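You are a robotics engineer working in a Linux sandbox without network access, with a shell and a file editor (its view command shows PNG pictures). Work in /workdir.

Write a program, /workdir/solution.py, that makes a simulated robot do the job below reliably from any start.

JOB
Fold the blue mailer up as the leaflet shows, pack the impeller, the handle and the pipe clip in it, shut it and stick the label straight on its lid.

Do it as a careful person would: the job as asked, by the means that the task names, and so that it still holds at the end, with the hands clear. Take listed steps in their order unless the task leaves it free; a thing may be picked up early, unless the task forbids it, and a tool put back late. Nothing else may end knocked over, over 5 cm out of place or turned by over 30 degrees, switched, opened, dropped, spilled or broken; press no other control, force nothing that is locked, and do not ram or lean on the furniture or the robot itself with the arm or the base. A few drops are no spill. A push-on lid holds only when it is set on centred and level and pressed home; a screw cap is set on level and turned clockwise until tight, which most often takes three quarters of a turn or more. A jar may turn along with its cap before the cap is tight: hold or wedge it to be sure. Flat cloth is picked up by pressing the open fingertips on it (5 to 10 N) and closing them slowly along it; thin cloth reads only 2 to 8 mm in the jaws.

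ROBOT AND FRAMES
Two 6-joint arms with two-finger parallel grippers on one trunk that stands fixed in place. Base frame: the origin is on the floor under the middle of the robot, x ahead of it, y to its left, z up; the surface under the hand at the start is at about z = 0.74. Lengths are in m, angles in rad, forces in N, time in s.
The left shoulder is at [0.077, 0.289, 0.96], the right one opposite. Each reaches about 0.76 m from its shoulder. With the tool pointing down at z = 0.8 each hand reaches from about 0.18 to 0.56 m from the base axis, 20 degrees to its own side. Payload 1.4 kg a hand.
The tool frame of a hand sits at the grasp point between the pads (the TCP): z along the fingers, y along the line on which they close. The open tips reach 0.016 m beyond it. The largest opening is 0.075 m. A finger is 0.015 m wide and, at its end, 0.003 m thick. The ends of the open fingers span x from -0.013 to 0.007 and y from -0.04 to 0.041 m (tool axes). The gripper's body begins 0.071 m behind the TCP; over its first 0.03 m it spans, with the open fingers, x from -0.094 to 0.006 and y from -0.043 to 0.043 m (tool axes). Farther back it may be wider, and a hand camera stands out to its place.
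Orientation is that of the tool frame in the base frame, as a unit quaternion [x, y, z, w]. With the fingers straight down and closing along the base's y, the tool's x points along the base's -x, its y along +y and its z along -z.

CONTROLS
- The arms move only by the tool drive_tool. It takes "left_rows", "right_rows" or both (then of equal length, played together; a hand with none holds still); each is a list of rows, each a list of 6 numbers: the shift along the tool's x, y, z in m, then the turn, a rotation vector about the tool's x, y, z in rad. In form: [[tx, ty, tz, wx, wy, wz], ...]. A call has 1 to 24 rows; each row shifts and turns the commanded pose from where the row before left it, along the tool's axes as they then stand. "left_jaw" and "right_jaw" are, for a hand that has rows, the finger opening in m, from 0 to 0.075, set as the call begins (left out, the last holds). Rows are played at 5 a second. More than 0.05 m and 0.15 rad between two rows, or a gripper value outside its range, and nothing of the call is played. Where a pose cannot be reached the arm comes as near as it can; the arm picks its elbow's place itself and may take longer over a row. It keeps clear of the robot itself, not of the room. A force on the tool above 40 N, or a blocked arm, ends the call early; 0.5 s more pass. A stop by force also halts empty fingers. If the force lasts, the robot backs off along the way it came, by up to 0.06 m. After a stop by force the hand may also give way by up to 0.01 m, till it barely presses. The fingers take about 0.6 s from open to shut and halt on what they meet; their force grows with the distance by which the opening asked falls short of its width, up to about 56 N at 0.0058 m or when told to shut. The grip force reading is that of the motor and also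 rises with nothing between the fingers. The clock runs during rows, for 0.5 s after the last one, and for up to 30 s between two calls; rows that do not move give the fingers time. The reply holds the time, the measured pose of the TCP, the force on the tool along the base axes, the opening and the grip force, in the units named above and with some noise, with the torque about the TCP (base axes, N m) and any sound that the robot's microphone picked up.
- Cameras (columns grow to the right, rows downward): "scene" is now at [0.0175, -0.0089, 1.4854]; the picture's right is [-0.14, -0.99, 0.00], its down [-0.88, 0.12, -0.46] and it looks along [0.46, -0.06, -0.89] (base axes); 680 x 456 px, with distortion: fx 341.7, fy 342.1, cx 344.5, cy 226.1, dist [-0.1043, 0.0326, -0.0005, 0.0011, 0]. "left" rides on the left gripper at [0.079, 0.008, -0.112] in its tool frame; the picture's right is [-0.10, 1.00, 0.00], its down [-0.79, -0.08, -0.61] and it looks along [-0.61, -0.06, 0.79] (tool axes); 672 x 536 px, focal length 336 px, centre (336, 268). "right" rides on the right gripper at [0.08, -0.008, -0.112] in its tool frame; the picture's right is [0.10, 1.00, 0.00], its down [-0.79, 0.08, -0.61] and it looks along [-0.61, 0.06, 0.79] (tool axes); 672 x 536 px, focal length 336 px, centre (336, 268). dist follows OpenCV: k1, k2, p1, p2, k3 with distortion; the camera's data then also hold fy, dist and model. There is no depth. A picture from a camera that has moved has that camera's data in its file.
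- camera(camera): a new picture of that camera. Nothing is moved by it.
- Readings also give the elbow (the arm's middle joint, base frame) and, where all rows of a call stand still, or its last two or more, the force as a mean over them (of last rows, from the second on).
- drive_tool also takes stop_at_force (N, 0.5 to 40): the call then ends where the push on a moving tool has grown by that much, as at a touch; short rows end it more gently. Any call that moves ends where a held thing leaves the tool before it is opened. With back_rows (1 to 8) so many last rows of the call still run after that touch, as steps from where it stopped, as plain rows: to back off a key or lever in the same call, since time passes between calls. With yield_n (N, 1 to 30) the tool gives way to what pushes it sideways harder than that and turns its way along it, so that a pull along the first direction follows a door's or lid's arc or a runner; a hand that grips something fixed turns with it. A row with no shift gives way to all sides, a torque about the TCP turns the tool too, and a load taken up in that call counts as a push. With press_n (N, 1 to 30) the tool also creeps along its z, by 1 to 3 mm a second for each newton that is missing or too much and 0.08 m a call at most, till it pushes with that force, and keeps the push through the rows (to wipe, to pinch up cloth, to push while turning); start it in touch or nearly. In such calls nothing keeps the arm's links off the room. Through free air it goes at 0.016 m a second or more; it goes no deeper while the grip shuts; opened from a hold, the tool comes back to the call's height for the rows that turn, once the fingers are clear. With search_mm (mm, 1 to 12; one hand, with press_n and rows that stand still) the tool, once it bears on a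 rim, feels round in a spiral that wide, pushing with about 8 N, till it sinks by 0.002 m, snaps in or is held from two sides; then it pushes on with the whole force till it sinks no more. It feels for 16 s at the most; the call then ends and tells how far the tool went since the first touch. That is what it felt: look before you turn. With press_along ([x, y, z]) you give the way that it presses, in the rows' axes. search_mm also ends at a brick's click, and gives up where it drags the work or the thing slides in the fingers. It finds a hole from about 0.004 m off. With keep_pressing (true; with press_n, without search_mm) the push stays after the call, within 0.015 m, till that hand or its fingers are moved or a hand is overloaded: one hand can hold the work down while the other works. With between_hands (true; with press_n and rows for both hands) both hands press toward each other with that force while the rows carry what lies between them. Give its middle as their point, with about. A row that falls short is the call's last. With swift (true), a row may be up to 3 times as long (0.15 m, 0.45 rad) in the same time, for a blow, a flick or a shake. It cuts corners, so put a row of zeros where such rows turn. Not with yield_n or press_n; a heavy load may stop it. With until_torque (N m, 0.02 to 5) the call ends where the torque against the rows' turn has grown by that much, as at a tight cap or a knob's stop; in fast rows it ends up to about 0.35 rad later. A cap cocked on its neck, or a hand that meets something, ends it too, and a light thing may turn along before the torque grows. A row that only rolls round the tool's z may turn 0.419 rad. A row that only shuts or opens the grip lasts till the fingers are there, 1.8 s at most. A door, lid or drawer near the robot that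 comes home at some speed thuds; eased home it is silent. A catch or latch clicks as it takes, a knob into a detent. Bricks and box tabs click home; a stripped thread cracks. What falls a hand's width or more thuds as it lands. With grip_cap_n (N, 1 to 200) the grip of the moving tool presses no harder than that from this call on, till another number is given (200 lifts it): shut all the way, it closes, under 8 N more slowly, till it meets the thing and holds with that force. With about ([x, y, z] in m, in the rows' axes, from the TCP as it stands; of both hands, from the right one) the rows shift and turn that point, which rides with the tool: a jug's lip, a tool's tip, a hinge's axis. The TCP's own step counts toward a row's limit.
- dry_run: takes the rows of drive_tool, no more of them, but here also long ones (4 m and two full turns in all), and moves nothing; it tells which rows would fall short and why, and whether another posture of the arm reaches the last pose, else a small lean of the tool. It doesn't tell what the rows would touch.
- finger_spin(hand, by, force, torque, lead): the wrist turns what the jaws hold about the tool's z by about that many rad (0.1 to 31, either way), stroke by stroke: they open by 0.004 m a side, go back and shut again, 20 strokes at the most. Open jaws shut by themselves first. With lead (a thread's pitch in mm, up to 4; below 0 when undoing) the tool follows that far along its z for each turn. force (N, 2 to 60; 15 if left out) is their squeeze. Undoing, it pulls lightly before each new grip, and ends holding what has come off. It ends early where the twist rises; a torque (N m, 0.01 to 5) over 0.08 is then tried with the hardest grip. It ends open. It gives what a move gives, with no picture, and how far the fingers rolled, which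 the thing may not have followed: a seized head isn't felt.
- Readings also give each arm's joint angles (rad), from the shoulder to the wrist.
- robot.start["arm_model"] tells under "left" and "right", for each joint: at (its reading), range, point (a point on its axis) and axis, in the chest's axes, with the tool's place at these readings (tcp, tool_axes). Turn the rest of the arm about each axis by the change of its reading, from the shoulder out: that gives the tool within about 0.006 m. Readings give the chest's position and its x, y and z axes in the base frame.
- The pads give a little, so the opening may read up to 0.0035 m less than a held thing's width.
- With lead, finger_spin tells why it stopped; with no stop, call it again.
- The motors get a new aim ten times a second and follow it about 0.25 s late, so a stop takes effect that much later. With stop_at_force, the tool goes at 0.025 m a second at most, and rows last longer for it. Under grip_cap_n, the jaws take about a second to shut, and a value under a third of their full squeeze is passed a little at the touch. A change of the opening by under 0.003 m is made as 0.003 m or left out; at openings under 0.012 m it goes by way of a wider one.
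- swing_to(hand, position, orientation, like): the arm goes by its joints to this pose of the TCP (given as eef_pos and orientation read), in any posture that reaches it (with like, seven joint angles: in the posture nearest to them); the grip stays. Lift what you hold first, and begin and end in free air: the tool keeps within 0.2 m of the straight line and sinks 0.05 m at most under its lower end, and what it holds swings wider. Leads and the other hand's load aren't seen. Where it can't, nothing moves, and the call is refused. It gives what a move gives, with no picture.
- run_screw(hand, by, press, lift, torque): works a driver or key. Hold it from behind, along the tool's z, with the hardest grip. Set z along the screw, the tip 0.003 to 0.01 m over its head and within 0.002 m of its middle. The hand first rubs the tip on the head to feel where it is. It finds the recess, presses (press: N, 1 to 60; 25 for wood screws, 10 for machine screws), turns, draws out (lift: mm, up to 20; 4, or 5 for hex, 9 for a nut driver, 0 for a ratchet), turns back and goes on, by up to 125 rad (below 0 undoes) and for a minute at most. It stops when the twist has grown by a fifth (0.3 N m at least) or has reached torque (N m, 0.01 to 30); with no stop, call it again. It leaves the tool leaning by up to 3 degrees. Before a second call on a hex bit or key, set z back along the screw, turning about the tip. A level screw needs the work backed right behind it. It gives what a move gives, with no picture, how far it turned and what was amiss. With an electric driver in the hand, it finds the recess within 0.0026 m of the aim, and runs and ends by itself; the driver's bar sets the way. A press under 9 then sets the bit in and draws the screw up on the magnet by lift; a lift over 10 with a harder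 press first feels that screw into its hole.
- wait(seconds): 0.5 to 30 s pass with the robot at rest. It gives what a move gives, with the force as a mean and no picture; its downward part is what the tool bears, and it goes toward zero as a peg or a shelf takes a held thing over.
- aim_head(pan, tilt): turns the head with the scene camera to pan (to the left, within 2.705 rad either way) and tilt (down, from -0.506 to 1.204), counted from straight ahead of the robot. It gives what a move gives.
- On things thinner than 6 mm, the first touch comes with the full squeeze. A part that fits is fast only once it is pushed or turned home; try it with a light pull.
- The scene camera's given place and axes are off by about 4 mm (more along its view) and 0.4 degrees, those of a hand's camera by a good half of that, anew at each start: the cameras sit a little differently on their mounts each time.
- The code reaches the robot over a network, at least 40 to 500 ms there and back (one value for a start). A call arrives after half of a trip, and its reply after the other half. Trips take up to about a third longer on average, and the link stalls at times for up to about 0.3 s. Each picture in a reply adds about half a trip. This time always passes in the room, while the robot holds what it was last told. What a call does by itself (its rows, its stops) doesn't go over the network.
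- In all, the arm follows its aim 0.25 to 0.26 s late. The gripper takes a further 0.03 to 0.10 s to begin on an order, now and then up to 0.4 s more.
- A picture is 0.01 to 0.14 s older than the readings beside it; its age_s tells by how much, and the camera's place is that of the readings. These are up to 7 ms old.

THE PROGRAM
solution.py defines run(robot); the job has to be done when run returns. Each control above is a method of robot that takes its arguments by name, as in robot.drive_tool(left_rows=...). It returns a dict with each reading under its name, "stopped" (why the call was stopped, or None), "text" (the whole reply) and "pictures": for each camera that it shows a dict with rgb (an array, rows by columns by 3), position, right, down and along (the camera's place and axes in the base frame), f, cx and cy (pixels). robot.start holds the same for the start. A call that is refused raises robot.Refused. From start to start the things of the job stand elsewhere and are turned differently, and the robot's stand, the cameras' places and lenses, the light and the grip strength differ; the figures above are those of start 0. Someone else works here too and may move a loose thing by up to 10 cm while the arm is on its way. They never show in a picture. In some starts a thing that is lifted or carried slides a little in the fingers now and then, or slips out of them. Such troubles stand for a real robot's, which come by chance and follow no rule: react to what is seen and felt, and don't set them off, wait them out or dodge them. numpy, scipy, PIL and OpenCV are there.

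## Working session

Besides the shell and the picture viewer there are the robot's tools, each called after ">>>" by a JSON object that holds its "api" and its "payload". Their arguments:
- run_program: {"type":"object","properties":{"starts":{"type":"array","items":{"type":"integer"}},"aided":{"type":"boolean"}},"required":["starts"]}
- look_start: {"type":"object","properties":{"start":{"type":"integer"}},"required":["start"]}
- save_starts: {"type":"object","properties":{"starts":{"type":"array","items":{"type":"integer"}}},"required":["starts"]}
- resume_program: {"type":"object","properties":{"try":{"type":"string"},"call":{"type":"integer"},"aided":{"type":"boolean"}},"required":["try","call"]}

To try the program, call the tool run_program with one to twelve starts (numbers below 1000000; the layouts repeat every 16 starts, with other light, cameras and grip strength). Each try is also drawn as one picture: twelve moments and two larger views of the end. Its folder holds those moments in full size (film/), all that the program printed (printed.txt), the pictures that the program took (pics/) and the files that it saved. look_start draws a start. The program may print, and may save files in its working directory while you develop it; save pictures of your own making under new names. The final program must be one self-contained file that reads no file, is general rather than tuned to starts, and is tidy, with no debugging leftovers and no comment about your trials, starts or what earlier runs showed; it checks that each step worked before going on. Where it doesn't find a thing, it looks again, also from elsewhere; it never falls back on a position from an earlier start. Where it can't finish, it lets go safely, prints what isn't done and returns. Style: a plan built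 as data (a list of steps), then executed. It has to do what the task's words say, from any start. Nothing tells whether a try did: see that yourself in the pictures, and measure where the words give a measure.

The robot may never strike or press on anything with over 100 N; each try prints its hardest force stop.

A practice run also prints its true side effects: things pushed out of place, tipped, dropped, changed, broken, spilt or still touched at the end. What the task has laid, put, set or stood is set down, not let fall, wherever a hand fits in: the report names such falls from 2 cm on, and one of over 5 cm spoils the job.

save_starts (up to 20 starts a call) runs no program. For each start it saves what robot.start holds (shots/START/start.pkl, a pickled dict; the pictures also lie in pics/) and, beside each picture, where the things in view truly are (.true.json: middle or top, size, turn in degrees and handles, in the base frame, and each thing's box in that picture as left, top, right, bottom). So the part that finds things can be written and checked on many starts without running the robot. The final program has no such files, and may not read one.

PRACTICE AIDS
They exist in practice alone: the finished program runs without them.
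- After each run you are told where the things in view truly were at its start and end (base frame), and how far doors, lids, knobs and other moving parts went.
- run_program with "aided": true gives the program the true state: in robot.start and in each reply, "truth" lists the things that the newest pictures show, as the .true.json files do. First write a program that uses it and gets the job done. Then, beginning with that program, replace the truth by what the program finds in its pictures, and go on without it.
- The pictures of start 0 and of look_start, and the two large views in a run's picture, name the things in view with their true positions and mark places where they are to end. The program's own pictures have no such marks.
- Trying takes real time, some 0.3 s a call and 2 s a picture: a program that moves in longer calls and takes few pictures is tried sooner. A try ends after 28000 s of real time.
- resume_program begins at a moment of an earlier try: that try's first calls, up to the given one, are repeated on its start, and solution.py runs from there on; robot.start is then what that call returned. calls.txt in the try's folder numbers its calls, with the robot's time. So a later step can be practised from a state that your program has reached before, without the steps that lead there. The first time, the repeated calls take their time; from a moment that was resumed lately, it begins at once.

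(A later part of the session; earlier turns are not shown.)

```bash
cd /workdir/src; ls; wc -l *.py; cat lg.sh; cat j_plan.py
```

```text
a_geom.py
b_arm.py
c_model.py
d_track.py
d_xfind.py
e_rig.py
f_fold.py
g_parts.py
g_shove.py
h_shut.py
i_label.py
j_plan.py
lg.sh
log.txt
mk.py
mock.py
rect.py
sh.py
x
z_dev.py
    90 a_geom.py
   170 b_arm.py
    94 c_model.py
   382 d_track.py
   172 d_xfind.py
   173 e_rig.py
   507 f_fold.py
   204 g_parts.py
   177 g_shove.py
   153 h_shut.py
   160 i_label.py
   148 j_plan.py
     9 mk.py
    82 mock.py
    16 rect.py
    19 sh.py
   111 z_dev.py
  2667 total
#!/bin/bash
# lg.sh run start from to : part of a log, without the slide's rows
sed -n "/^== ${3:-0} /,/^== ${4:-999} /p" /workdir/runs/$(printf %03d $1)_start$2/log.txt | grep -v '^    [0-9]' | cut -c1-${W:-190}


# ---------------------------------------------------------------- the plan

def find_mailer(rig):
    """Search the flat blank all over the table."""
    for pan in (0, -0.25, 0.25):
        rig.call("aim_head", pan=pan, tilt=1.08)
        fit = rig.mailer.relocate(rig.picture("scene"), np.arange(0.22, 0.66, 0.06), np.arange(-0.32, 0.2, 0.06), range(0, 360, 30))
        if fit > 0.85 and rig.mailer.update(rig.picture("scene"))[1].sum() > 100:
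            return
    raise Trouble("the mailer is nowhere to be seen")


def find_label(rig):
    """Look for the label with the head's camera, then with the right hand's from several places."""
    if rig.label.search(rig.picture("scene"), (0.42, -0.38), (0.25, 0.24)):
        return
    for x, y in ((0.4, -0.3), (0.5, -0.45), (0.3, -0.45)):
        rig.travel("right", pose((x, y, 1.05), aim("right", 0, -10)), jaw=75)
        if rig.label.search(rig.picture("right"), (x + 0.05, y), 0.2):
            return park(rig, "right")
    raise Trouble("the label is nowhere to be seen")


def look_round(rig):
    for hand in HANDS:
        park(rig, hand)
    find_mailer(rig)
    find_label(rig)
    for part in rig.parts.values():
        find_part(rig, part)
    rig.show(f"found {rig.label.score:.2f} {[round(float(p.score),2) for p in rig.parts.values()]}")


def step_back(rig):
    for hand in HANDS:
        park(rig, hand)
    rig.look("scene")
    rig.show("back")


def left_of_feeder(rig, least, gap):
    """The nearest y, from least on, that is a gap left of the feeder."""
    corners = np.c_[oblong(OVERHANG, OVERHANG + 120, 60), np.zeros(4)] * MM
    return max(least, carry(rig.label.pose, corners)[:, 1].max() + gap)


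def lay_out(rig):
    """Square the flat blank to the robot, near enough for both hands."""
    if rig.mailer.angle("back") < 12:
        shove(rig, 0.325, left_of_feeder(rig, 0.02, 0.26), 0)


def move_on(rig):
    """Make room in front of the blank."""
    shove(rig, 0.42, left_of_feeder(rig, 0.075, 0.26), 0, (14, 4))


def make_way(rig):
    """Make room for the right hand between the blank and the feeder."""
    carry_box(rig, "left", 0.40, min(0.23, left_of_feeder(rig, 0.2, 0.385)))


PLAN = [
    ("finding the things", [(look_round,)]),
    *[(f"putting the {name} aside", [(clear_away, name)]) for name in HANDLING],
    ("raising the back wall", [
        (step_back,), (lay_out,), (prise_wing, "left"), (lift_back, "left"), (raise_back, "left")]),
    ("flattening the lid's wing", [(flatten_wing, "left")]),
    ("folding the left side wall", [
        (step_back,), (move_on,), (raise_front, "right"), (hold_front, "right"), (right_back, "left"),
        (fold_ear, "left", "back"), (fold_ear, "left", "front"), (right_back, "left"),
        (curl_wall, "left", 137, 18), (wipe_wall, "left"), (lock_wall, "left")]),
    ("folding the right side wall", [
        (hold_wall, "left"), (let_front_go, "right"), (make_way,),
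        (fold_ear, "right", "back"), (fold_ear, "right", "front"),
        (curl_wall, "right", 90, 15), (wipe_wall, "right"), (lock_wall, "right")]),
    ("setting the box ready", [
        (let_wall_go, "right"), (hold_wall, "left"), (carry_box, "left", 0.41, 0.06), (let_wall_go, "left"), (step_back,)]),
    *[(f"packing the {name}", [(pack, name)]) for name in HANDLING],
    ("folding the tuck flap and the right wing", [
        (grip_wall, "left"), (fold_tuck, "right"), (fold_wing, "right"), (let_wall_go, "left")]),
    ("folding the left wing", [
        (grip_wall, "right"), (fold_wing, "left"), (park, "left"), (carry_box, "right", *SHUTTING_PLACE), (let_wall_go, "right")]),
    ("shutting the lid", [(park, "right"), (shut_lid, "left")]),
    ("laying the label on the lid", [(take_label,), (lay_label,)]),
    ("pressing the label down", [(press_label,)]),
]
TRIES = 4


# ---------------------------------------------------------------- carrying it out

def withdraw(rig, hand):
    """Put back the part that a hand holds, open it and draw it out the way its fingers point."""
    arm = rig.arms[hand]
    if hand == "left" and rig.taken_from is not None and arm.jaw > 5 * MM:
        height = max(90, (arm.tip[2, 3] - TABLE) / MM)
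        rig.move(hand, [pose((*place[:2, 3], TABLE + height * MM), place[:3, :3]) for place in (arm.tip, rig.taken_from)])
        set_down(rig, rig.taken_from)
    if arm.tip[2, 3] < 1.0 and not (hand == "right" and rig.pinch):
        rig.move(hand, arm.tip, jaw=np.clip(arm.jaw / MM + 10, 25, 75), grip_cap_n=200, rest=4)
        rig.move(hand, arm.goal @ pose((0, 0, -0.07)), step=10)
        rig.move(hand, pose((*arm.goal[:2, 3], max(0.97, arm.goal[2, 3])), arm.goal[:3, :3]))


def stand_clear(rig):
    """Let go safely and take both hands out of the way, the one that holds the mailer last."""
    hands = sorted(HANDS, key=lambda hand: hand == rig.mailer.holder)
    rig.mailer.ride(None)
    for action, hand in product((withdraw, park), hands):
        with suppress(Trouble):
            action(rig, hand)
    rig.taken_from = None


def take_stock(rig):
    """See afresh where the mailer is and how its panels stand."""
    mailer = rig.mailer
    for name in CREASES:
        if name not in rig.locked:
            mailer.expect(name, settles(mailer.angle(name)) if mailer.angle(name) > 100 else mailer.angle(name), 6)
    rig.find_again(0.06, 15)
    for hand in HANDS if mailer.angle("back") > 12 else ():
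        with suppress(Trouble):
            rig.travel(hand, rig.spot(hand, -20, 170, 215, 80, 5, -15), jaw=75)
            rig.look(hand)
            park(rig, hand)
    rig.show("stock "+" ".join(f"{short(n)}{mailer.angle(n):.0f}/{rig.fresh.get(n,'?')}" for n in CREASES))


def carry_out(rig, plan):
    """Do the stages in turn. After a trouble, let go, look and take the stage up again."""
    for done, (purpose, steps) in enumerate(plan):
        for attempt in range(TRIES):
            try:
                if attempt and done and not rig.pinch:
                    take_stock(rig)
                for step, *arguments in steps:
                    step(rig, *arguments)
                break
            except Trouble as trouble:
                print(f"Trouble in {purpose}: {trouble}.")
                stand_clear(rig)
        else:
            return print("Not done: " + "; ".join(purpose for purpose, _ in plan[done:]) + ".")
    print("The mailer is folded, packed, shut and labelled.")
```

```bash
cd /workdir/src; cat e_rig.py f_fold.py
```

```text
# ---------------------------------------------------------------- the robot

class Rig:
    """The robot's controls in terms of true fingertip poses, and what is known of the scene."""

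    def __init__(self, robot):
        self.robot = robot
        self.arms = {hand: Arm(hand, robot.start) for hand in HANDS}
        self.mailer = Tracker(self.arms)
        self.parts, self.label = make_parts(), make_label()
        self.clicks, self.locked = 0, set()
        self.taken_from = self.pinch = None

    def call(self, control, **arguments):
        try:
            reply = getattr(self.robot, control)(**arguments)
        except self.robot.Refused as refusal:
            for arm in self.arms.values():
                arm.resync()
            raise Trouble(f"{control} was refused: {refusal}") from None
        self.clicks += sum(line.count("click") for line in reply["text"].split("\n") if line.startswith("heard"))
        if "left_joint angles" in reply:
            for arm in self.arms.values():
                arm.read(reply)
            self.mailer.follow_holder()
        return reply

    def wait(self, seconds):
        self.call("wait", seconds=float(seconds))

    def picture(self, camera):
        view = View(camera, self.call("camera", camera=camera)["pictures"][camera])
        self.mailer.prepare(view)
        return view

    def look(self, camera):
        """Fit the mailer to a new picture. Where that surprises, make sure that nobody has moved it."""
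        mailer, view = self.mailer, self.picture(camera)
        kept, frame = (mailer.x.copy(), mailer.cov.copy()), mailer.frame
        centre = carry(inverse(view.pose), frame[:3, 3])
        _, match = mailer.update(view)
        jump = np.linalg.norm(carry(view.pose, centre) - mailer.frame[:3, 3])
        self.odd=(jump,mailer.agreement(view),match.sum(),len(match))
        if not mailer.holder and (jump > 0.025 or mailer.agreement(view) < 0.8 or match.sum() < 0.45 * len(match)):
            mailer.x, mailer.cov = kept
            self.find_again(0.06, 15)
            if off_by(frame, mailer.frame)[0] > 20:
                raise Trouble("the mailer has been moved")
            mailer.update(view)

    def find_again(self, reach, swing):
        """Search the mailer round the place where it should be, so many metres and degrees either way."""
        x, y, yaw = (self.mailer.x[PLACE] + np.outer((-1, 0, 1), (reach, reach, swing * DEG))).T
        if self.mailer.relocate(self.picture("scene"), x, y, yaw / DEG) < 0.8:
            raise Trouble("the mailer isn't where it should be")

    def measure(self, name, likely, low, high, *cameras):
        """A crease's angle in degrees, from the first of the cameras that sees its panel well."""
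        self.mailer.expect(name, likely, 10)
        for camera in cameras:
            if self.mailer.find(self.picture(camera), name, low, high) >= 8 and self.mailer.doubt(name) < 2:
                return self.mailer.angle(name)
        return None

    def spot(self, hand, x, y, z, *attitude):
        """A pose in the mailer's frame, with y counted toward the hand's own side."""
        return self.at(x, SIGN[hand] * y, z, aim(hand, *attitude))

    def at(self, x, y, z, axes):
        """A pose given in the mailer's frame, in millimetres."""
        return self.mailer.frame @ pose(np.array([x, y, z]) * MM, axes)

    def along(self, x, y, z):
        return self.mailer.frame[:3, :3] @ np.array([x, y, z], float)

    def where(self, hand):
        """The fingertips in the mailer's frame, in millimetres."""
        return carry(inverse(self.mailer.frame), self.arms[hand].tip[:3, 3]) / MM

    def room(self, hand, path, jaw, *obstacles):
        """How much room (m) the arm has along a path, to its joints' ends, the robot and the obstacles.

        Each obstacle gives its distances from points while the hand is at the k-th pose.
        Returns the least room up to each pose."""
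        arm, other, q, least, out = self.arms[hand], self.arms[OTHER[hand]], None, 0.03, []
        theirs, their_radii = other.balls(other.wanted, other.jaw)
        for k, target in enumerate(path):
            q = arm.posture(target, q)
            if q is None:
                break
            middles, radii = arm.balls(q, jaw * MM)
            plinth = np.linalg.norm(np.maximum(middles[:, ::2] - PLINTH, 0), axis=1) - 0.012
            gaps = [plinth, (cdist(middles, theirs) - their_radii).min(1) - 0.012, middles[:, 2] - TABLE + 0.01]
            gaps += [obstacle(middles, k) for obstacle in obstacles]
            least = min(least, np.min(gaps - radii), np.abs(arm.limits.T - q).min() / 10 - 0.006)
            out.append(least)
            if least < 0:
                break
        return np.array(out + [-1] * (len(path) - len(out)))

    def travel(self, hand, target, **options):
        """Go to a pose by the joints."""
        arm = self.arms[hand]
        q = arm.posture(target)
        if q is None:
            raise Trouble(f"the {hand} hand can't reach {np.round(target[:3, 3], 3).tolist()}")
        steps = np.linspace(arm.wanted, q, 2 + int(np.abs(q - arm.wanted).max() / 0.1))[1:]
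        self.move(hand, [arm.chain(k + arm.offset)[0] @ TIP for k in steps], step=60, swing=12, **options)

    def play(self, commands, rest, options):
        """Send joint commands to the arms as rows, followed by rest rows that stand still."""
        rows = {hand: [] for hand in commands}
        for k in range(max(map(len, commands.values())) + rest):
            ends = {hand: (self.arms[hand].sent, qs[min(k, len(qs) - 1)]) for hand, qs in commands.items()}
            steps = [self.arms[hand].step(*ends[hand]) for hand in ends]
            n = 1 + int(max(max(np.linalg.norm(s[:3]) / 0.045, np.linalg.norm(s[3:]) / 0.135) for s in steps))
            for hand, (a, b) in ends.items():
                qs = np.linspace(a, b, n + 1)
                rows[hand] += [self.arms[hand].step(*pair).tolist() for pair in zip(qs, qs[1:])]
                self.arms[hand].sent = b
        for k in range(0, len(rows[hand]), 24):
            reply = self.call("drive_tool", **{hand + "_rows": rows[hand][k:k + 24] for hand in rows}, **options)
            if reply["stopped"] or "out of reach" in reply["text"]:
                for hand in rows:
                    self.arms[hand].resync()
                if reply["stopped"] and len(rows) == 1:
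                    idle = self.arms[OTHER[hand]]
                    kept, idle.sent = idle.sent, idle.q.copy()
                    self.play({idle.hand: [kept]}, 1, {})
                kind = Slipped if "left the tool" in reply["text"] else Trouble
                raise kind(f"the move was cut short: {reply['stopped'] or 'out of reach'}")

    def rebase(self, hand):
        """Give the arm its command anew as a pose, so that no error of the rows before lives on."""
        arm = self.arms[hand]
        arm.resync()
        tool = arm.chain(arm.q)[0]
        self.call("swing_to", hand=hand, position=tool[:3, 3].tolist(), like=np.insert(arm.q, 2, 0).tolist(),
                  orientation=Rotation.from_matrix(tool[:3, :3]).as_quat().tolist())

    def move(self, hand, targets, force=(0, 0, 0), step=25, swing=6, jaw=None, settle=0, rest=2, contact=TIP,
             loaded=False, **options):
        """Take the fingertips through the targets, step mm and swing degrees a row.

        force is the push of the fingertips (one, or one for each target); settle is how often a
        remaining miss is corrected. Unless the hand is loaded, card that leaves the fingers is no trouble."""
        arm = self.arms[hand]
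        targets = targets if isinstance(targets, list) else [targets]
        path, forces = [arm.goal], []
        for target, push in zip(targets, np.broadcast_to(force, (len(targets), 3))):
            piece = between(path[-1], target, step * MM, swing * DEG)
            path += piece
            forces += [push] * len(piece)
        if jaw is not None:
            options[hand + "_jaw"] = jaw * MM
        before, path = arm.q, path[1:]
        for again in (True, True, True, False):
            try:
                self.play({hand: arm.commands(path, forces, contact)}, rest, options)
                break
            except Slipped:
                if loaded or not again:
                    raise
                k = np.argmin([np.linalg.norm((place - arm.tip)[:3, 3]) for place in path])
                path, forces = path[k:], forces[k:]
        for _ in range(settle):
            if np.linalg.norm((arm.tip - path[-1])[:3, 3]) < 0.9 * MM:
                break
            arm.learn(before)
            before = arm.q
            self.play({hand: arm.commands(path[-1:], forces[-1:])}, 1, {})


# ---------------------------------------------------------------- folding

ELASTIC, KEPT = 13, 0.63
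YIELD = {"front": 0.14, "back": 0.14, "lid": 0.13, "tuck": 0.12}


def settles(top):
    """The angle that a crease keeps after it was held at top degrees."""
    return max(0, KEPT * (top - ELASTIC))


def raised(target, mm):
    return pose(UP * mm * MM) @ target


def beside(rig, hand, target, x, y, z):
    """The target shifted along the mailer's axes, by mm, with y counted toward the hand's own side."""
    return pose(rig.along(x, SIGN[hand] * y, z) * MM) @ target


def park(rig, hand):
    """Take a hand up, and out of the head camera's way."""
    here = rig.arms[hand].goal
    if here[2, 3] < 0.9:
        rig.move(hand, raised(here, (0.9 - here[2, 3]) / MM))
    rig.travel(hand, pose((0.3, SIGN[hand] * 0.42, 1.05), aim(hand, -20, 25)))


def is_down(rig, hand):
    return rig.where(hand)[2] < 100


def hold(rig, hand, x, y, attitude, force=24, z=3, over=None):
    """Press the card to the table. A hand that is over it already needs no new look."""
    def place(up):
        return rig.spot(hand, x, y, z + up, *attitude)

    if over is None:
        rig.move(hand, [place(125 - z), place(42)], jaw=0)
        rig.look(hand)
    else:
        rig.move(hand, place(over))
    rig.move(hand, place(7), settle=2)
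    rig.move(hand, place(0), step=3, force=-4 * UP)
    rig.move(hand, place(0), force=-force * UP)
    rig.mailer.shaken(1.5, 0.5)
    rig.show("hold", hand)


def let_go(rig, hand, rise=100):
    here = rig.arms[hand].goal
    rig.move(hand, here, force=-4 * UP)
    rig.move(hand, raised(here, 12), step=4)
    rig.move(hand, raised(here, rise))
    rig.mailer.shaken(2, 0.7)


class Arc:
    """The way of a fingertip round a crease: x, y on the flat blank, off mm outside the card."""

    def __init__(self, rig, hand, name, x, y, off, attitude):
        self.rig, self.hand, self.name, self.attitude = rig, hand, name, attitude
        self.local = np.array([x, y, -off]) * MM
        panel = PANELS[name]
        self.out = np.cross(UP, panel.axis)
        self.radius = (self.local - panel.point) @ self.out
        self.bias = np.zeros(3)

    def place(self, degrees, beyond=0):
        point = carry(self.rig.mailer.posed(self.name, degrees), self.local + self.out * beyond * MM)
        axes = aim(self.hand, *self.attitude(degrees)) if callable(self.attitude) else self.attitude
        return pose(point + self.bias, self.rig.mailer.frame[:3, :3] @ axes)

    def push(self, degrees, inward=0):
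        axes = self.rig.mailer.posed(self.name, degrees)[:3, :3]
        torque = YIELD.get(self.name, 0.045) * np.clip(degrees / ELASTIC, 0, 1)
        return axes @ (UP * torque / self.radius - self.out * inward)

    def polar(self):
        """How far the fingertip is beyond its place (mm), and the crease's angle that it stands for."""
        tip = carry(inverse(self.rig.mailer.posed(self.name, 0)), self.rig.arms[self.hand].tip[:3, 3] - self.bias)
        tip -= PANELS[self.name].point
        angle = (np.arctan2(tip[2], tip @ self.out) - np.arctan2(self.local[2], self.radius)) / DEG
        return (np.hypot(tip[2], tip @ self.out) - np.hypot(self.local[2], self.radius)) / MM, (angle + 90) % 360 - 90

    def follow(self, start, top, inward=0, stride=22):
        """Push the panel round to top degrees, making up for the arm's give on the way."""
        shift, aimed, now = np.zeros(3), start, start
        for _ in range(int((top - start) / stride) + 7):
            angles = np.linspace(aimed, min(top, now + np.clip(0.6 * (top - now), 5, stride)), 5)[1:]
            aimed = angles[-1]
            self.rig.move(self.hand, [pose(shift) @ self.place(a) for a in angles], step=6,
                          force=[self.push(a, inward) for a in angles])
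            miss = (self.place(aimed) - self.rig.arms[self.hand].tip)[:3, 3]
            if inward:
                radial = self.rig.mailer.posed(self.name, aimed)[:3, :3] @ self.out
                miss -= radial * (miss @ radial)
            shift = np.clip(shift + 0.7 * miss, -0.025, 0.025)
            beyond, now = self.polar()
            self.rig.mailer.expect(self.name, now, 8)
            if VERBOSE: self.rig.call('camera',camera=self.hand); self.rig.show(f"   arc {aimed:.0f} now {now:.0f} b{beyond:.0f}", self.hand)
            if now > top - 1.5 or beyond < -12:
                break
        self.rig.show(f"  arc {aimed:.0f} now {now:.0f} b{beyond:.0f} shift{shift*1e3}", self.hand)
        return now

    def back_to(self, start, end):
        angles = np.linspace(start, end, 2 + int(abs(start - end) / 8))[1:]
        self.rig.mailer.expect(self.name, max(end, settles(start)), 8)
        self.rig.move(self.hand, [self.place(a) for a in angles], step=10)


VERBOSE = 0


def prise_wing(rig, hand, press=7):
    """Lift a lid wing by pressing on its edge, so that it stays a little off the table."""
    wing = hand + " wing"
    if rig.mailer.angle("back") > 12:
        return
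    hold(rig, OTHER[hand], 140, 10, (60, 30, 0))
    arc = Arc(rig, hand, wing, 192, SIGN[hand] * 135.7, 0, aim(hand, 0, 18))
    for top in (21, 25, 30, 35):
        rig.move(hand, [raised(arc.place(0, 10), 70), raised(arc.place(0, 10), 20)], jaw=0, settle=1)
        rig.look(hand)
        rig.move(hand, raised(arc.place(0, 7), 5), settle=2)
        rig.move(hand, raised(arc.place(0, 7), -1), step=2, force=-2 * UP)
        ramp = np.linspace(0.15, 1, 7)
        rig.move(hand, [raised(arc.place(0, 7 - 9 * k), -1) for k in ramp],
                 force=[arc.push(0, press * k) - 2 * UP for k in ramp])
        arc.bias = (rig.arms[hand].tip - arc.place(0))[:3, 3] + UP * 1.5 * MM
        rig.show("edge", hand)
        reached = arc.follow(0, top, press, 12)
        arc.bias = np.zeros(3)
        rig.wait(2)
        rig.move(hand, [arc.place(reached - 3, 16), scoop(rig, hand, 186, 152, 28, 66)], step=7, jaw=0)
        rig.mailer.shaken(2, 1)
        kept = rig.measure(wing, 8, -2, 30, hand, "scene")
        if kept is not None and kept > 4.8:
            return let_go(rig, OTHER[hand], 40)
    raise Trouble("the lid's wing doesn't come off the table")


def scoop(rig, hand, x, y, z, side):
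    """The pose that has the tip of the open hand's lower pad at this place."""
< truncated lines 319-353 >
..., [90, 140], [0, 12]), np.interp(a, [90, 140], [lean, 8]), np.interp(a, [90, 140], [72, 52])

    arc = Arc(rig, hand, "back", 258, SIGN[hand] * 58, 15, attitude)
    start = rig.mailer.angle("back") - 2
    rig.move(hand, [beside(rig, hand, arc.place(start), -20, 110, 30), beside(rig, hand, arc.place(start), 0, 36, 16)],
             jaw=0, settle=1)
    rig.look(hand)
    rig.move(hand, arc.place(start), step=10, settle=1)
    return arc, start


def leave_lid(rig, hand, arc, reached):
    """Let the back wall spring back, and see where it stays."""
    arc.back_to(reached, 72)
    rig.move(hand, [beside(rig, hand, arc.place(72), 0, 75, 30), rig.spot(hand, 30, 230, 190, 0, 10, 40)])
    rig.mailer.expect("lid", 1, 3)
    return rig.measure("back", 86, 60, 102, "scene", hand)


def raise_back(rig, hand):
    """Push the back wall upright by the tuck flap, lay it over the base and press its crease."""
    other, s = OTHER[hand], SIGN[hand]
    if is_down(rig, other):
        arc, start = behind_lid(rig, hand, 15)
        arc.back_to(arc.follow(start, 92, stride=25), 40)
        let_go(rig, other, 50)
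        hold(rig, other, 20, 148, (0, 4, 25), force=18)
        start = 40
    else:
        hold(rig, other, 20, 148, (0, 4, 25), force=18)
        arc, start = behind_lid(rig, hand, 15)
    arc.follow(start, 142, stride=25)
    way = [Arc(rig, hand, "back", x, s * y, off, aim(hand, *posture)) for x, y, off, posture in
           ((225, 52, 10, (25, 8, 40)), (185, 46, 6, (45, 10, 25)), (150, 42, 4, (65, 12, 10)), (112, 40, 3, (75, 12, 0)))]
    root = way[-1]
    rig.move(hand, [part.place(a) for part, a in zip(way, (140, 137, 135, 133))], step=10,
             force=[part.push(135) for part in way])
    press = 3
    for _ in range(7):
        rig.move(hand, root.place(147), step=3, force=press * root.push(147) * root.radius / YIELD["back"], rest=8)
        rig.show(f"press {press:.1f} polar {root.polar()[1]:.1f}", hand)
        press = np.clip(press + 0.3 * (148 - root.polar()[1]), 2, 12)
    rig.move(hand, [part.place(125) for part in (*way[::-1], arc)], step=12)
    for side in HANDS:
        rig.mailer.expect(side + " back ear", -8, 5)
    kept = leave_lid(rig, hand, arc, 125)
    let_go(rig, other, 110)
    if kept is None or kept < 78:
        raise Trouble("the back wall doesn't stay upright")


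def flatten_wing(rig, hand):
    """Pinch the wing and the lid together, so that the wing clears the side wall later on."""
    def place(out):
        grip = pose(np.array([190, SIGN[hand] * (68 + out), out / 12]) * MM, about("y", 90) @ aim(hand, 90, 55))
        return rig.mailer.poses["lid"] @ grip

    rig.move(hand, [raised(place(110), 30), place(85)], jaw=50, settle=1)
    rig.look(hand)
    rig.move(hand, place(0), step=12, settle=1)
    rig.move(hand, place(0), jaw=0, rest=8)
    rig.call("camera", camera=hand); rig.show("pinched", hand)
    rig.move(hand, place(0), jaw=40, rest=3)
    rig.move(hand, [place(85), raised(place(120), 30)], step=15)
    rig.mailer.shaken(2, 1)
    rig.mailer.expect("back", rig.mailer.angle("back"), 4)
    rig.measure(hand + " wing", 4, -8, 20, hand, "scene")


def right_back(rig, hand):
    """Undo the lean that the back wall has taken."""
    for top in (103, 110):
        if rig.mailer.angle("back") < (86 if top < 105 else 82):
            arc, start = behind_lid(rig, hand, 25)
            leave_lid(rig, hand, arc, arc.follow(start, top))


def grip_place(hand, y, radius, lean):
    """The fingertips' pose on the flat front wall, for a grip from its free edge."""
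    return pose(np.array([-56.5 - radius, SIGN[hand] * y, 0]) * MM, about("y", -90) @ aim(hand, 90, lean))


def swing_front(rig, hand, grip, start, end, press=3):
    """Turn the gripped front wall about its crease, the table bearing the base."""
    angles = np.linspace(start, end, 2 + int(abs(end - start) / 8))[1:]
    rig.move(hand, [rig.mailer.posed("front", a) @ grip for a in angles], force=-press * UP, step=10)
    rig.mailer.expect("front", end, 3)


def raise_front(rig, hand):
    """Rock the blank back by its lid, take the front wall out of the air and fold it on the table."""
    other, back = OTHER[hand], rig.mailer.angle("back")
    if rig.mailer.angle("front") > 40:
        return
    lid = Arc(rig, other, "back", 222, SIGN[other] * 10, -5, lambda a: (35, 45, -20))
    grip = grip_place(hand, 45, 36, 32)
    fork = pose(rig.along(-12, 0, 15) * MM) @ rig.mailer.posed("front", 58) @ grip
    rig.move(other, [raised(lid.place(back + 24), 10), lid.place(back + 7)], settle=1)
    rig.move(hand, [pose(rig.along(-32, -SIGN[other] * 20, 50) * MM) @ fork, pose(rig.along(-32, 0, 12) * MM) @ fork], jaw=56, settle=1)
    rig.look(hand)
    rig.move(other, [lid.place(back - a, -a / 4) for a in (0, 10, 20, 30, 40)], step=7)
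    rig.call("camera", camera=hand); rig.show("tipped", other)
    rig.move(hand, fork, step=8, settle=1)
    rig.call("camera", camera=hand); rig.show("fork", hand)
    rig.move(hand, fork, jaw=18)
    rig.move(other, [lid.place(back - a) for a in (30, 15, 0, -12)], step=12)
    rig.move(hand, fork, jaw=0, rest=4)
    rig.call("camera", camera=hand); rig.show("shut", hand)
    rig.move(other, rig.spot(other, 40, 210, 200, 0, 10, 30))
    rig.move(hand, rig.mailer.posed("front", 58) @ grip, force=-3 * UP, step=5)
    rig.call("camera", camera=hand); rig.show("down", hand)
    swing_front(rig, hand, grip, 58, 102)
    rig.wait(5)
    rig.call("camera", camera="scene"); rig.show("over", hand)
    swing_front(rig, hand, grip, 102, 60, 1)
    rig.move(hand, rig.arms[hand].goal, jaw=30, rest=3)
    rig.mailer.shaken(10, 4)
    rig.mailer.expect("back", back - 16, 6)
    kept = rig.measure("front", 55, -5, 80, "scene", hand)
    if kept is None or kept < 40:
        raise Trouble("the front wall doesn't stay up")


def hold_front(rig, hand, y=25, lean=35):
    """Take the front wall by its faces and hold it upright on the table."""
    grip, start = grip_place(hand, y, 38, lean), max(58, rig.mailer.angle("front"))

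    def place(back):
        return rig.mailer.posed("front", start) @ grip @ pose((0, 0, -back * MM))

    rig.move(hand, place(55), jaw=40, settle=1)
    rig.look(hand)
    rig.move(hand, place(0), step=10, settle=1)
    rig.move(hand, place(0), jaw=0, rest=4)
    if rig.arms[hand].jaw < MM:
        raise Trouble("the fingers have missed the front wall")
    swing_front(rig, hand, grip, start, 85, 4)
    bear_down(rig, hand, 10)
    rig.mailer.shaken(4, 2)
    rig.mailer.expect("front", 85, 3)
    rig.look(hand)
    rig.look("scene")
    rig.mailer.ride(hand)
    rig.show("held", hand)


def survey(rig, hand):
    """Take the hand's camera over its side of the box."""
    rig.move(hand, rig.spot(hand, -8, 100, 135, 90, 12, -10))


def fold_ear(rig, hand, wall):
    """Swing an ear into the box and on, until it rests along the side."""
    def attitude(b):
        if wall == "front":
            return np.interp(b, [0, 30], [75, 90]), 50, np.interp(b, [0, 30, 125, 150], [-12, 0, 0, 8])
        return np.interp(b, [30, 100], [0, -25]), np.interp(b, [30, 100], [7, 0]), np.interp(b, [30, 100], [54, 62])

    arc = Arc(rig, hand, f"{hand} {wall} ear", -92 if wall == "front" else 76, SIGN[hand] * 122, 6, attitude)
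    top, kept = 148, rig.mailer.angle(arc.name)
    if kept > 80:
        return
    rig.mailer.expect(arc.name, kept, 4)
    for _ in range(3):
        start = min(40, kept - 24)
        rig.move(hand, [beside(rig, hand, arc.place(start), 0, 48, up) for up in (80, 15)], jaw=0, settle=1)
        rig.look(hand)
        rig.move(hand, arc.place(start), step=10, settle=1)
        reached = arc.follow(start, top)
        rig.wait(6)
        arc.back_to(reached, 60)
        rig.move(hand, [raised(arc.place(55, 30), 10), raised(arc.place(55, 55), 60)])
        survey(rig, hand)
        rig.mailer.shaken(2, 1)
        rig.mailer.expect("back", rig.mailer.angle("back"), 8)
        kept = rig.measure(arc.name, settles(reached), -12, 110, hand, "scene")
        if kept is None:
            kept = settles(reached)
        if kept > 80:
            return
        top = min(160, reached + 8)
    raise Trouble(f"the {arc.name} springs back to {kept:.0f} degrees")


def bear_down(rig, hand, force):
    rig.move(hand, rig.arms[hand].goal, force=-force * UP)


def astride(rig, hand, y, z, jaw, side):
    """The pose that has the outer of the two fingertips at y, z beside the box."""
    place = rig.spot(hand, np.interp(z, [20, 55], [23, -4]), y, z, 0, np.interp(z, [20, 55], [46, 36]), side)
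    return place @ pose((0, -SIGN[hand] * jaw / 2 * MM, 0))


WIPE = ((57, 48, 26, 4), (56, 38, 14, 4), (50, 34, 2, 4), (40, 32, 0, 3.5), (28, 30, 0, 3), (20, 30, 0, 2.5), (19, 30, 0, 2))


def wipe_wall(rig, hand):
    """With the outer finger backing the outer wall, wipe the inner wall down and against it."""
    shift, arm = np.zeros(3), rig.arms[hand]
    for z, jaw, side, inward in WIPE:
        target = astride(rig, hand, 91, z, jaw, side)
        rig.move(hand, pose(shift) @ target, step=4, swing=4, force=rig.along(0, -SIGN[hand] * inward, -inward), jaw=jaw)
        miss = (target - arm.tip)[:3, 3]
        shift = np.clip(shift + 0.6 * (miss - rig.along(0, 1, 0) * (miss @ rig.along(0, 1, 0))), -0.02, 0.02)
        rig.call("camera", camera=hand); rig.show(f"wipe {z} {jaw} {shift*1e3}", hand)


def leave_wall(rig, hand):
    rig.move(hand, astride(rig, hand, 104, 36, 50, 5), jaw=50, step=6)
    rig.move(hand, [astride(rig, hand, y, z, 75, side) for y, z, side in ((115, 56, 25), (145, 56, 50), (185, 90, 55))],
             jaw=75, step=12)
    rig.call("camera", camera=hand); rig.show(f"left", hand)


def curl_wall(rig, hand, edge, roll):
    """Raise a side's outer wall and roll its inner wall over the ears."""
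    s, other, inner = SIGN[hand], OTHER[hand], hand + " inner"
    held, frame = rig.arms[other].goal, rig.mailer.frame

    def rolled(degrees):
        return frame @ pivot(np.array([0, -s * edge * MM, 0]), (s * degrees * DEG, 0, 0)) @ inverse(frame) @ held

    def finger(total, jaw, lean, side):
        """The pose that has the inner finger on the inner wall, at total degrees from flat."""
        curl = max(0, total - 90) / 2
        point = carry(rig.mailer.posed(inner, curl, curl, min(90, total)), np.array([-4, s * 203, -3]) * MM)
        axes = rig.mailer.frame[:3, :3] @ aim(hand, 0, lean, side)
        return pose(point + axes[:, 1] * s * (jaw / 2 + 2) * MM, axes)

    if rig.mailer.angle(hand + " top") + rig.mailer.angle(inner) > 45:
        rig.move(hand, [astride(rig, hand, 185, z, 60, 52) for z in (110, 50)], jaw=60, settle=1)
        rig.look(hand)
        return rig.move(hand, [astride(rig, hand, y, z, 60, side) for y, z, side in ((140, 46, 48), (115, 54, 42), (92, 57, 36))],
                        step=6, force=rig.along(0, -s * 1.5, -0.5))
    rig.move(hand, rig.spot(hand, 0, 250, 50, 0, 15, 64), jaw=0, settle=1)
    rig.look(hand)
    bear_down(rig, other, 3)
    rig.mailer.ride(None)
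    grip = rig.arms[other].q
    rig.move(other, [rolled(roll * k / 3) for k in (1, 2, 3)], force=-2 * UP, swing=3)
    rig.move(hand, rig.spot(hand, 0, 185, 46, 0, 15, 64), step=12)
    rig.move(other, [rolled(roll * k / 3) for k in (2, 1, 0)], force=-4 * UP, swing=3)
    rig.mailer.holder, rig.mailer.held_at = other, grip
    bear_down(rig, other, 8)
    rig.mailer.shaken(3, 1)
    rig.move(hand, [finger(a, 0, lean, side) for a, lean, side in ((35, 15, 64), (50, 20, 64), (70, 30, 60), (88, 36, 55))],
             step=9, force=rig.along(0, -s * 0.7, 0.5))
    rig.call("camera", camera=hand); rig.show("up", hand)
    rig.move(hand, finger(100, 60, 36, 52), jaw=60, step=10)
    rig.move(hand, [finger(130, 60, 36, 45), finger(158, 60, 36, 36)], step=6, force=rig.along(0, -s * 1.5, -1))


def lock_wall(rig, hand):
    """Pinch the inner wall to the outer one, and ease the pinch while the palm presses the ridge home."""
    arm = rig.arms[hand]
    clicks = rig.clicks
    for down in (20, 27, 33):
        rig.move(hand, arm.tip, jaw=0, grip_cap_n=32, force=rig.along(0, -SIGN[hand], 1), rest=9)
        rig.call("camera", camera=hand); rig.show(f"close", hand)
        seat = raised(arm.tip, -6)
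        rig.move(hand, [seat] * 3, force=[-down * k * UP for k in (0.3, 0.7, 1)], contact=PALM, rest=4)
        rig.show(f"press {down}", hand)
        rig.move(hand, seat, force=-down * UP, contact=PALM, jaw=13, grip_cap_n=200, rest=5)
        rig.call("camera", camera=hand); rig.show(f"eased", hand)
        rig.move(hand, raised(seat, 8), jaw=20)
        if rig.clicks >= clicks + 2:
            break
    else:
        leave_wall(rig, hand)
        for name in ("outer", "top", "inner"):
            rig.mailer.expect(f"{hand} {name}", settles(90), 10)
        raise Trouble(f"the tabs of the {hand} wall didn't click")
    for name in ("front", "back", *(f"{hand} {name}" for name in ("outer", "top", "inner", "front ear", "back ear"))):
        rig.mailer.expect(name, 89.5, 1)
        rig.locked.add(name)


def hold_wall(rig, hand):
    """Hold the box by a locked side wall, which the fingers may be astride already."""
    if rig.mailer.holder == hand:
        return
    if not is_down(rig, hand):
        return grip_wall(rig, hand)
    rig.mailer.ride(None)
    rig.move(hand, raised(rig.arms[hand].tip, 5), jaw=7, rest=5)
    bear_down(rig, hand, 4)
    rig.mailer.ride(hand)
    rig.show("wall held", hand)


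def let_wall_go(rig, hand):
    if not is_down(rig, hand):
        return
    if rig.mailer.holder == hand:
        rig.mailer.ride(None)
    here = rig.arms[hand].tip
    rig.move(hand, here, jaw=32, rest=3)
    rig.move(hand, raised(here, 22), step=6)
    rig.move(hand, [beside(rig, hand, here, -25, 0, 66), beside(rig, hand, here, -50, 110, 120)], step=15)
    rig.mailer.shaken(4, 2)


def let_front_go(rig, hand):
    here = rig.arms[hand].goal
    if not is_down(rig, hand):
        return
    rig.move(hand, here, jaw=30, rest=3)
    rig.move(hand, [here @ pose((0, 0, -0.06)), rig.spot(hand, -20, 170, 150, 80, 15, -10)])
    rig.mailer.shaken(4, 2)
    rig.mailer.expect("front", 86, 3)
    rig.look(hand)
    rig.look("scene")


def carry_box(rig, hand, x, y, yaw=0):
    """Slide the held box to a place on the table."""
    for _ in range(2):
        change = pose((x, y, TABLE), about("z", yaw)) @ inverse(rig.mailer.frame)
        rig.move(hand, raised(change @ rig.arms[hand].goal, 2), step=10, swing=4, loaded=True)
        rig.move(hand, raised(rig.arms[hand].goal, -2), force=-8 * UP, loaded=True)
        rig.mailer.shaken(3, 1.5)
        rig.look("scene")
        rig.show("carried", hand)
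        if np.hypot(*(rig.mailer.x[:2] - (x, y))) < 0.012 and abs(rig.mailer.x[2] / DEG - yaw) < 4:
            return
    if np.any(np.greater(off_by(rig.mailer.frame, pose((x, y, TABLE), about("z", yaw))), (25, 8))):
        raise Trouble("the box doesn't go along with the hand")
```

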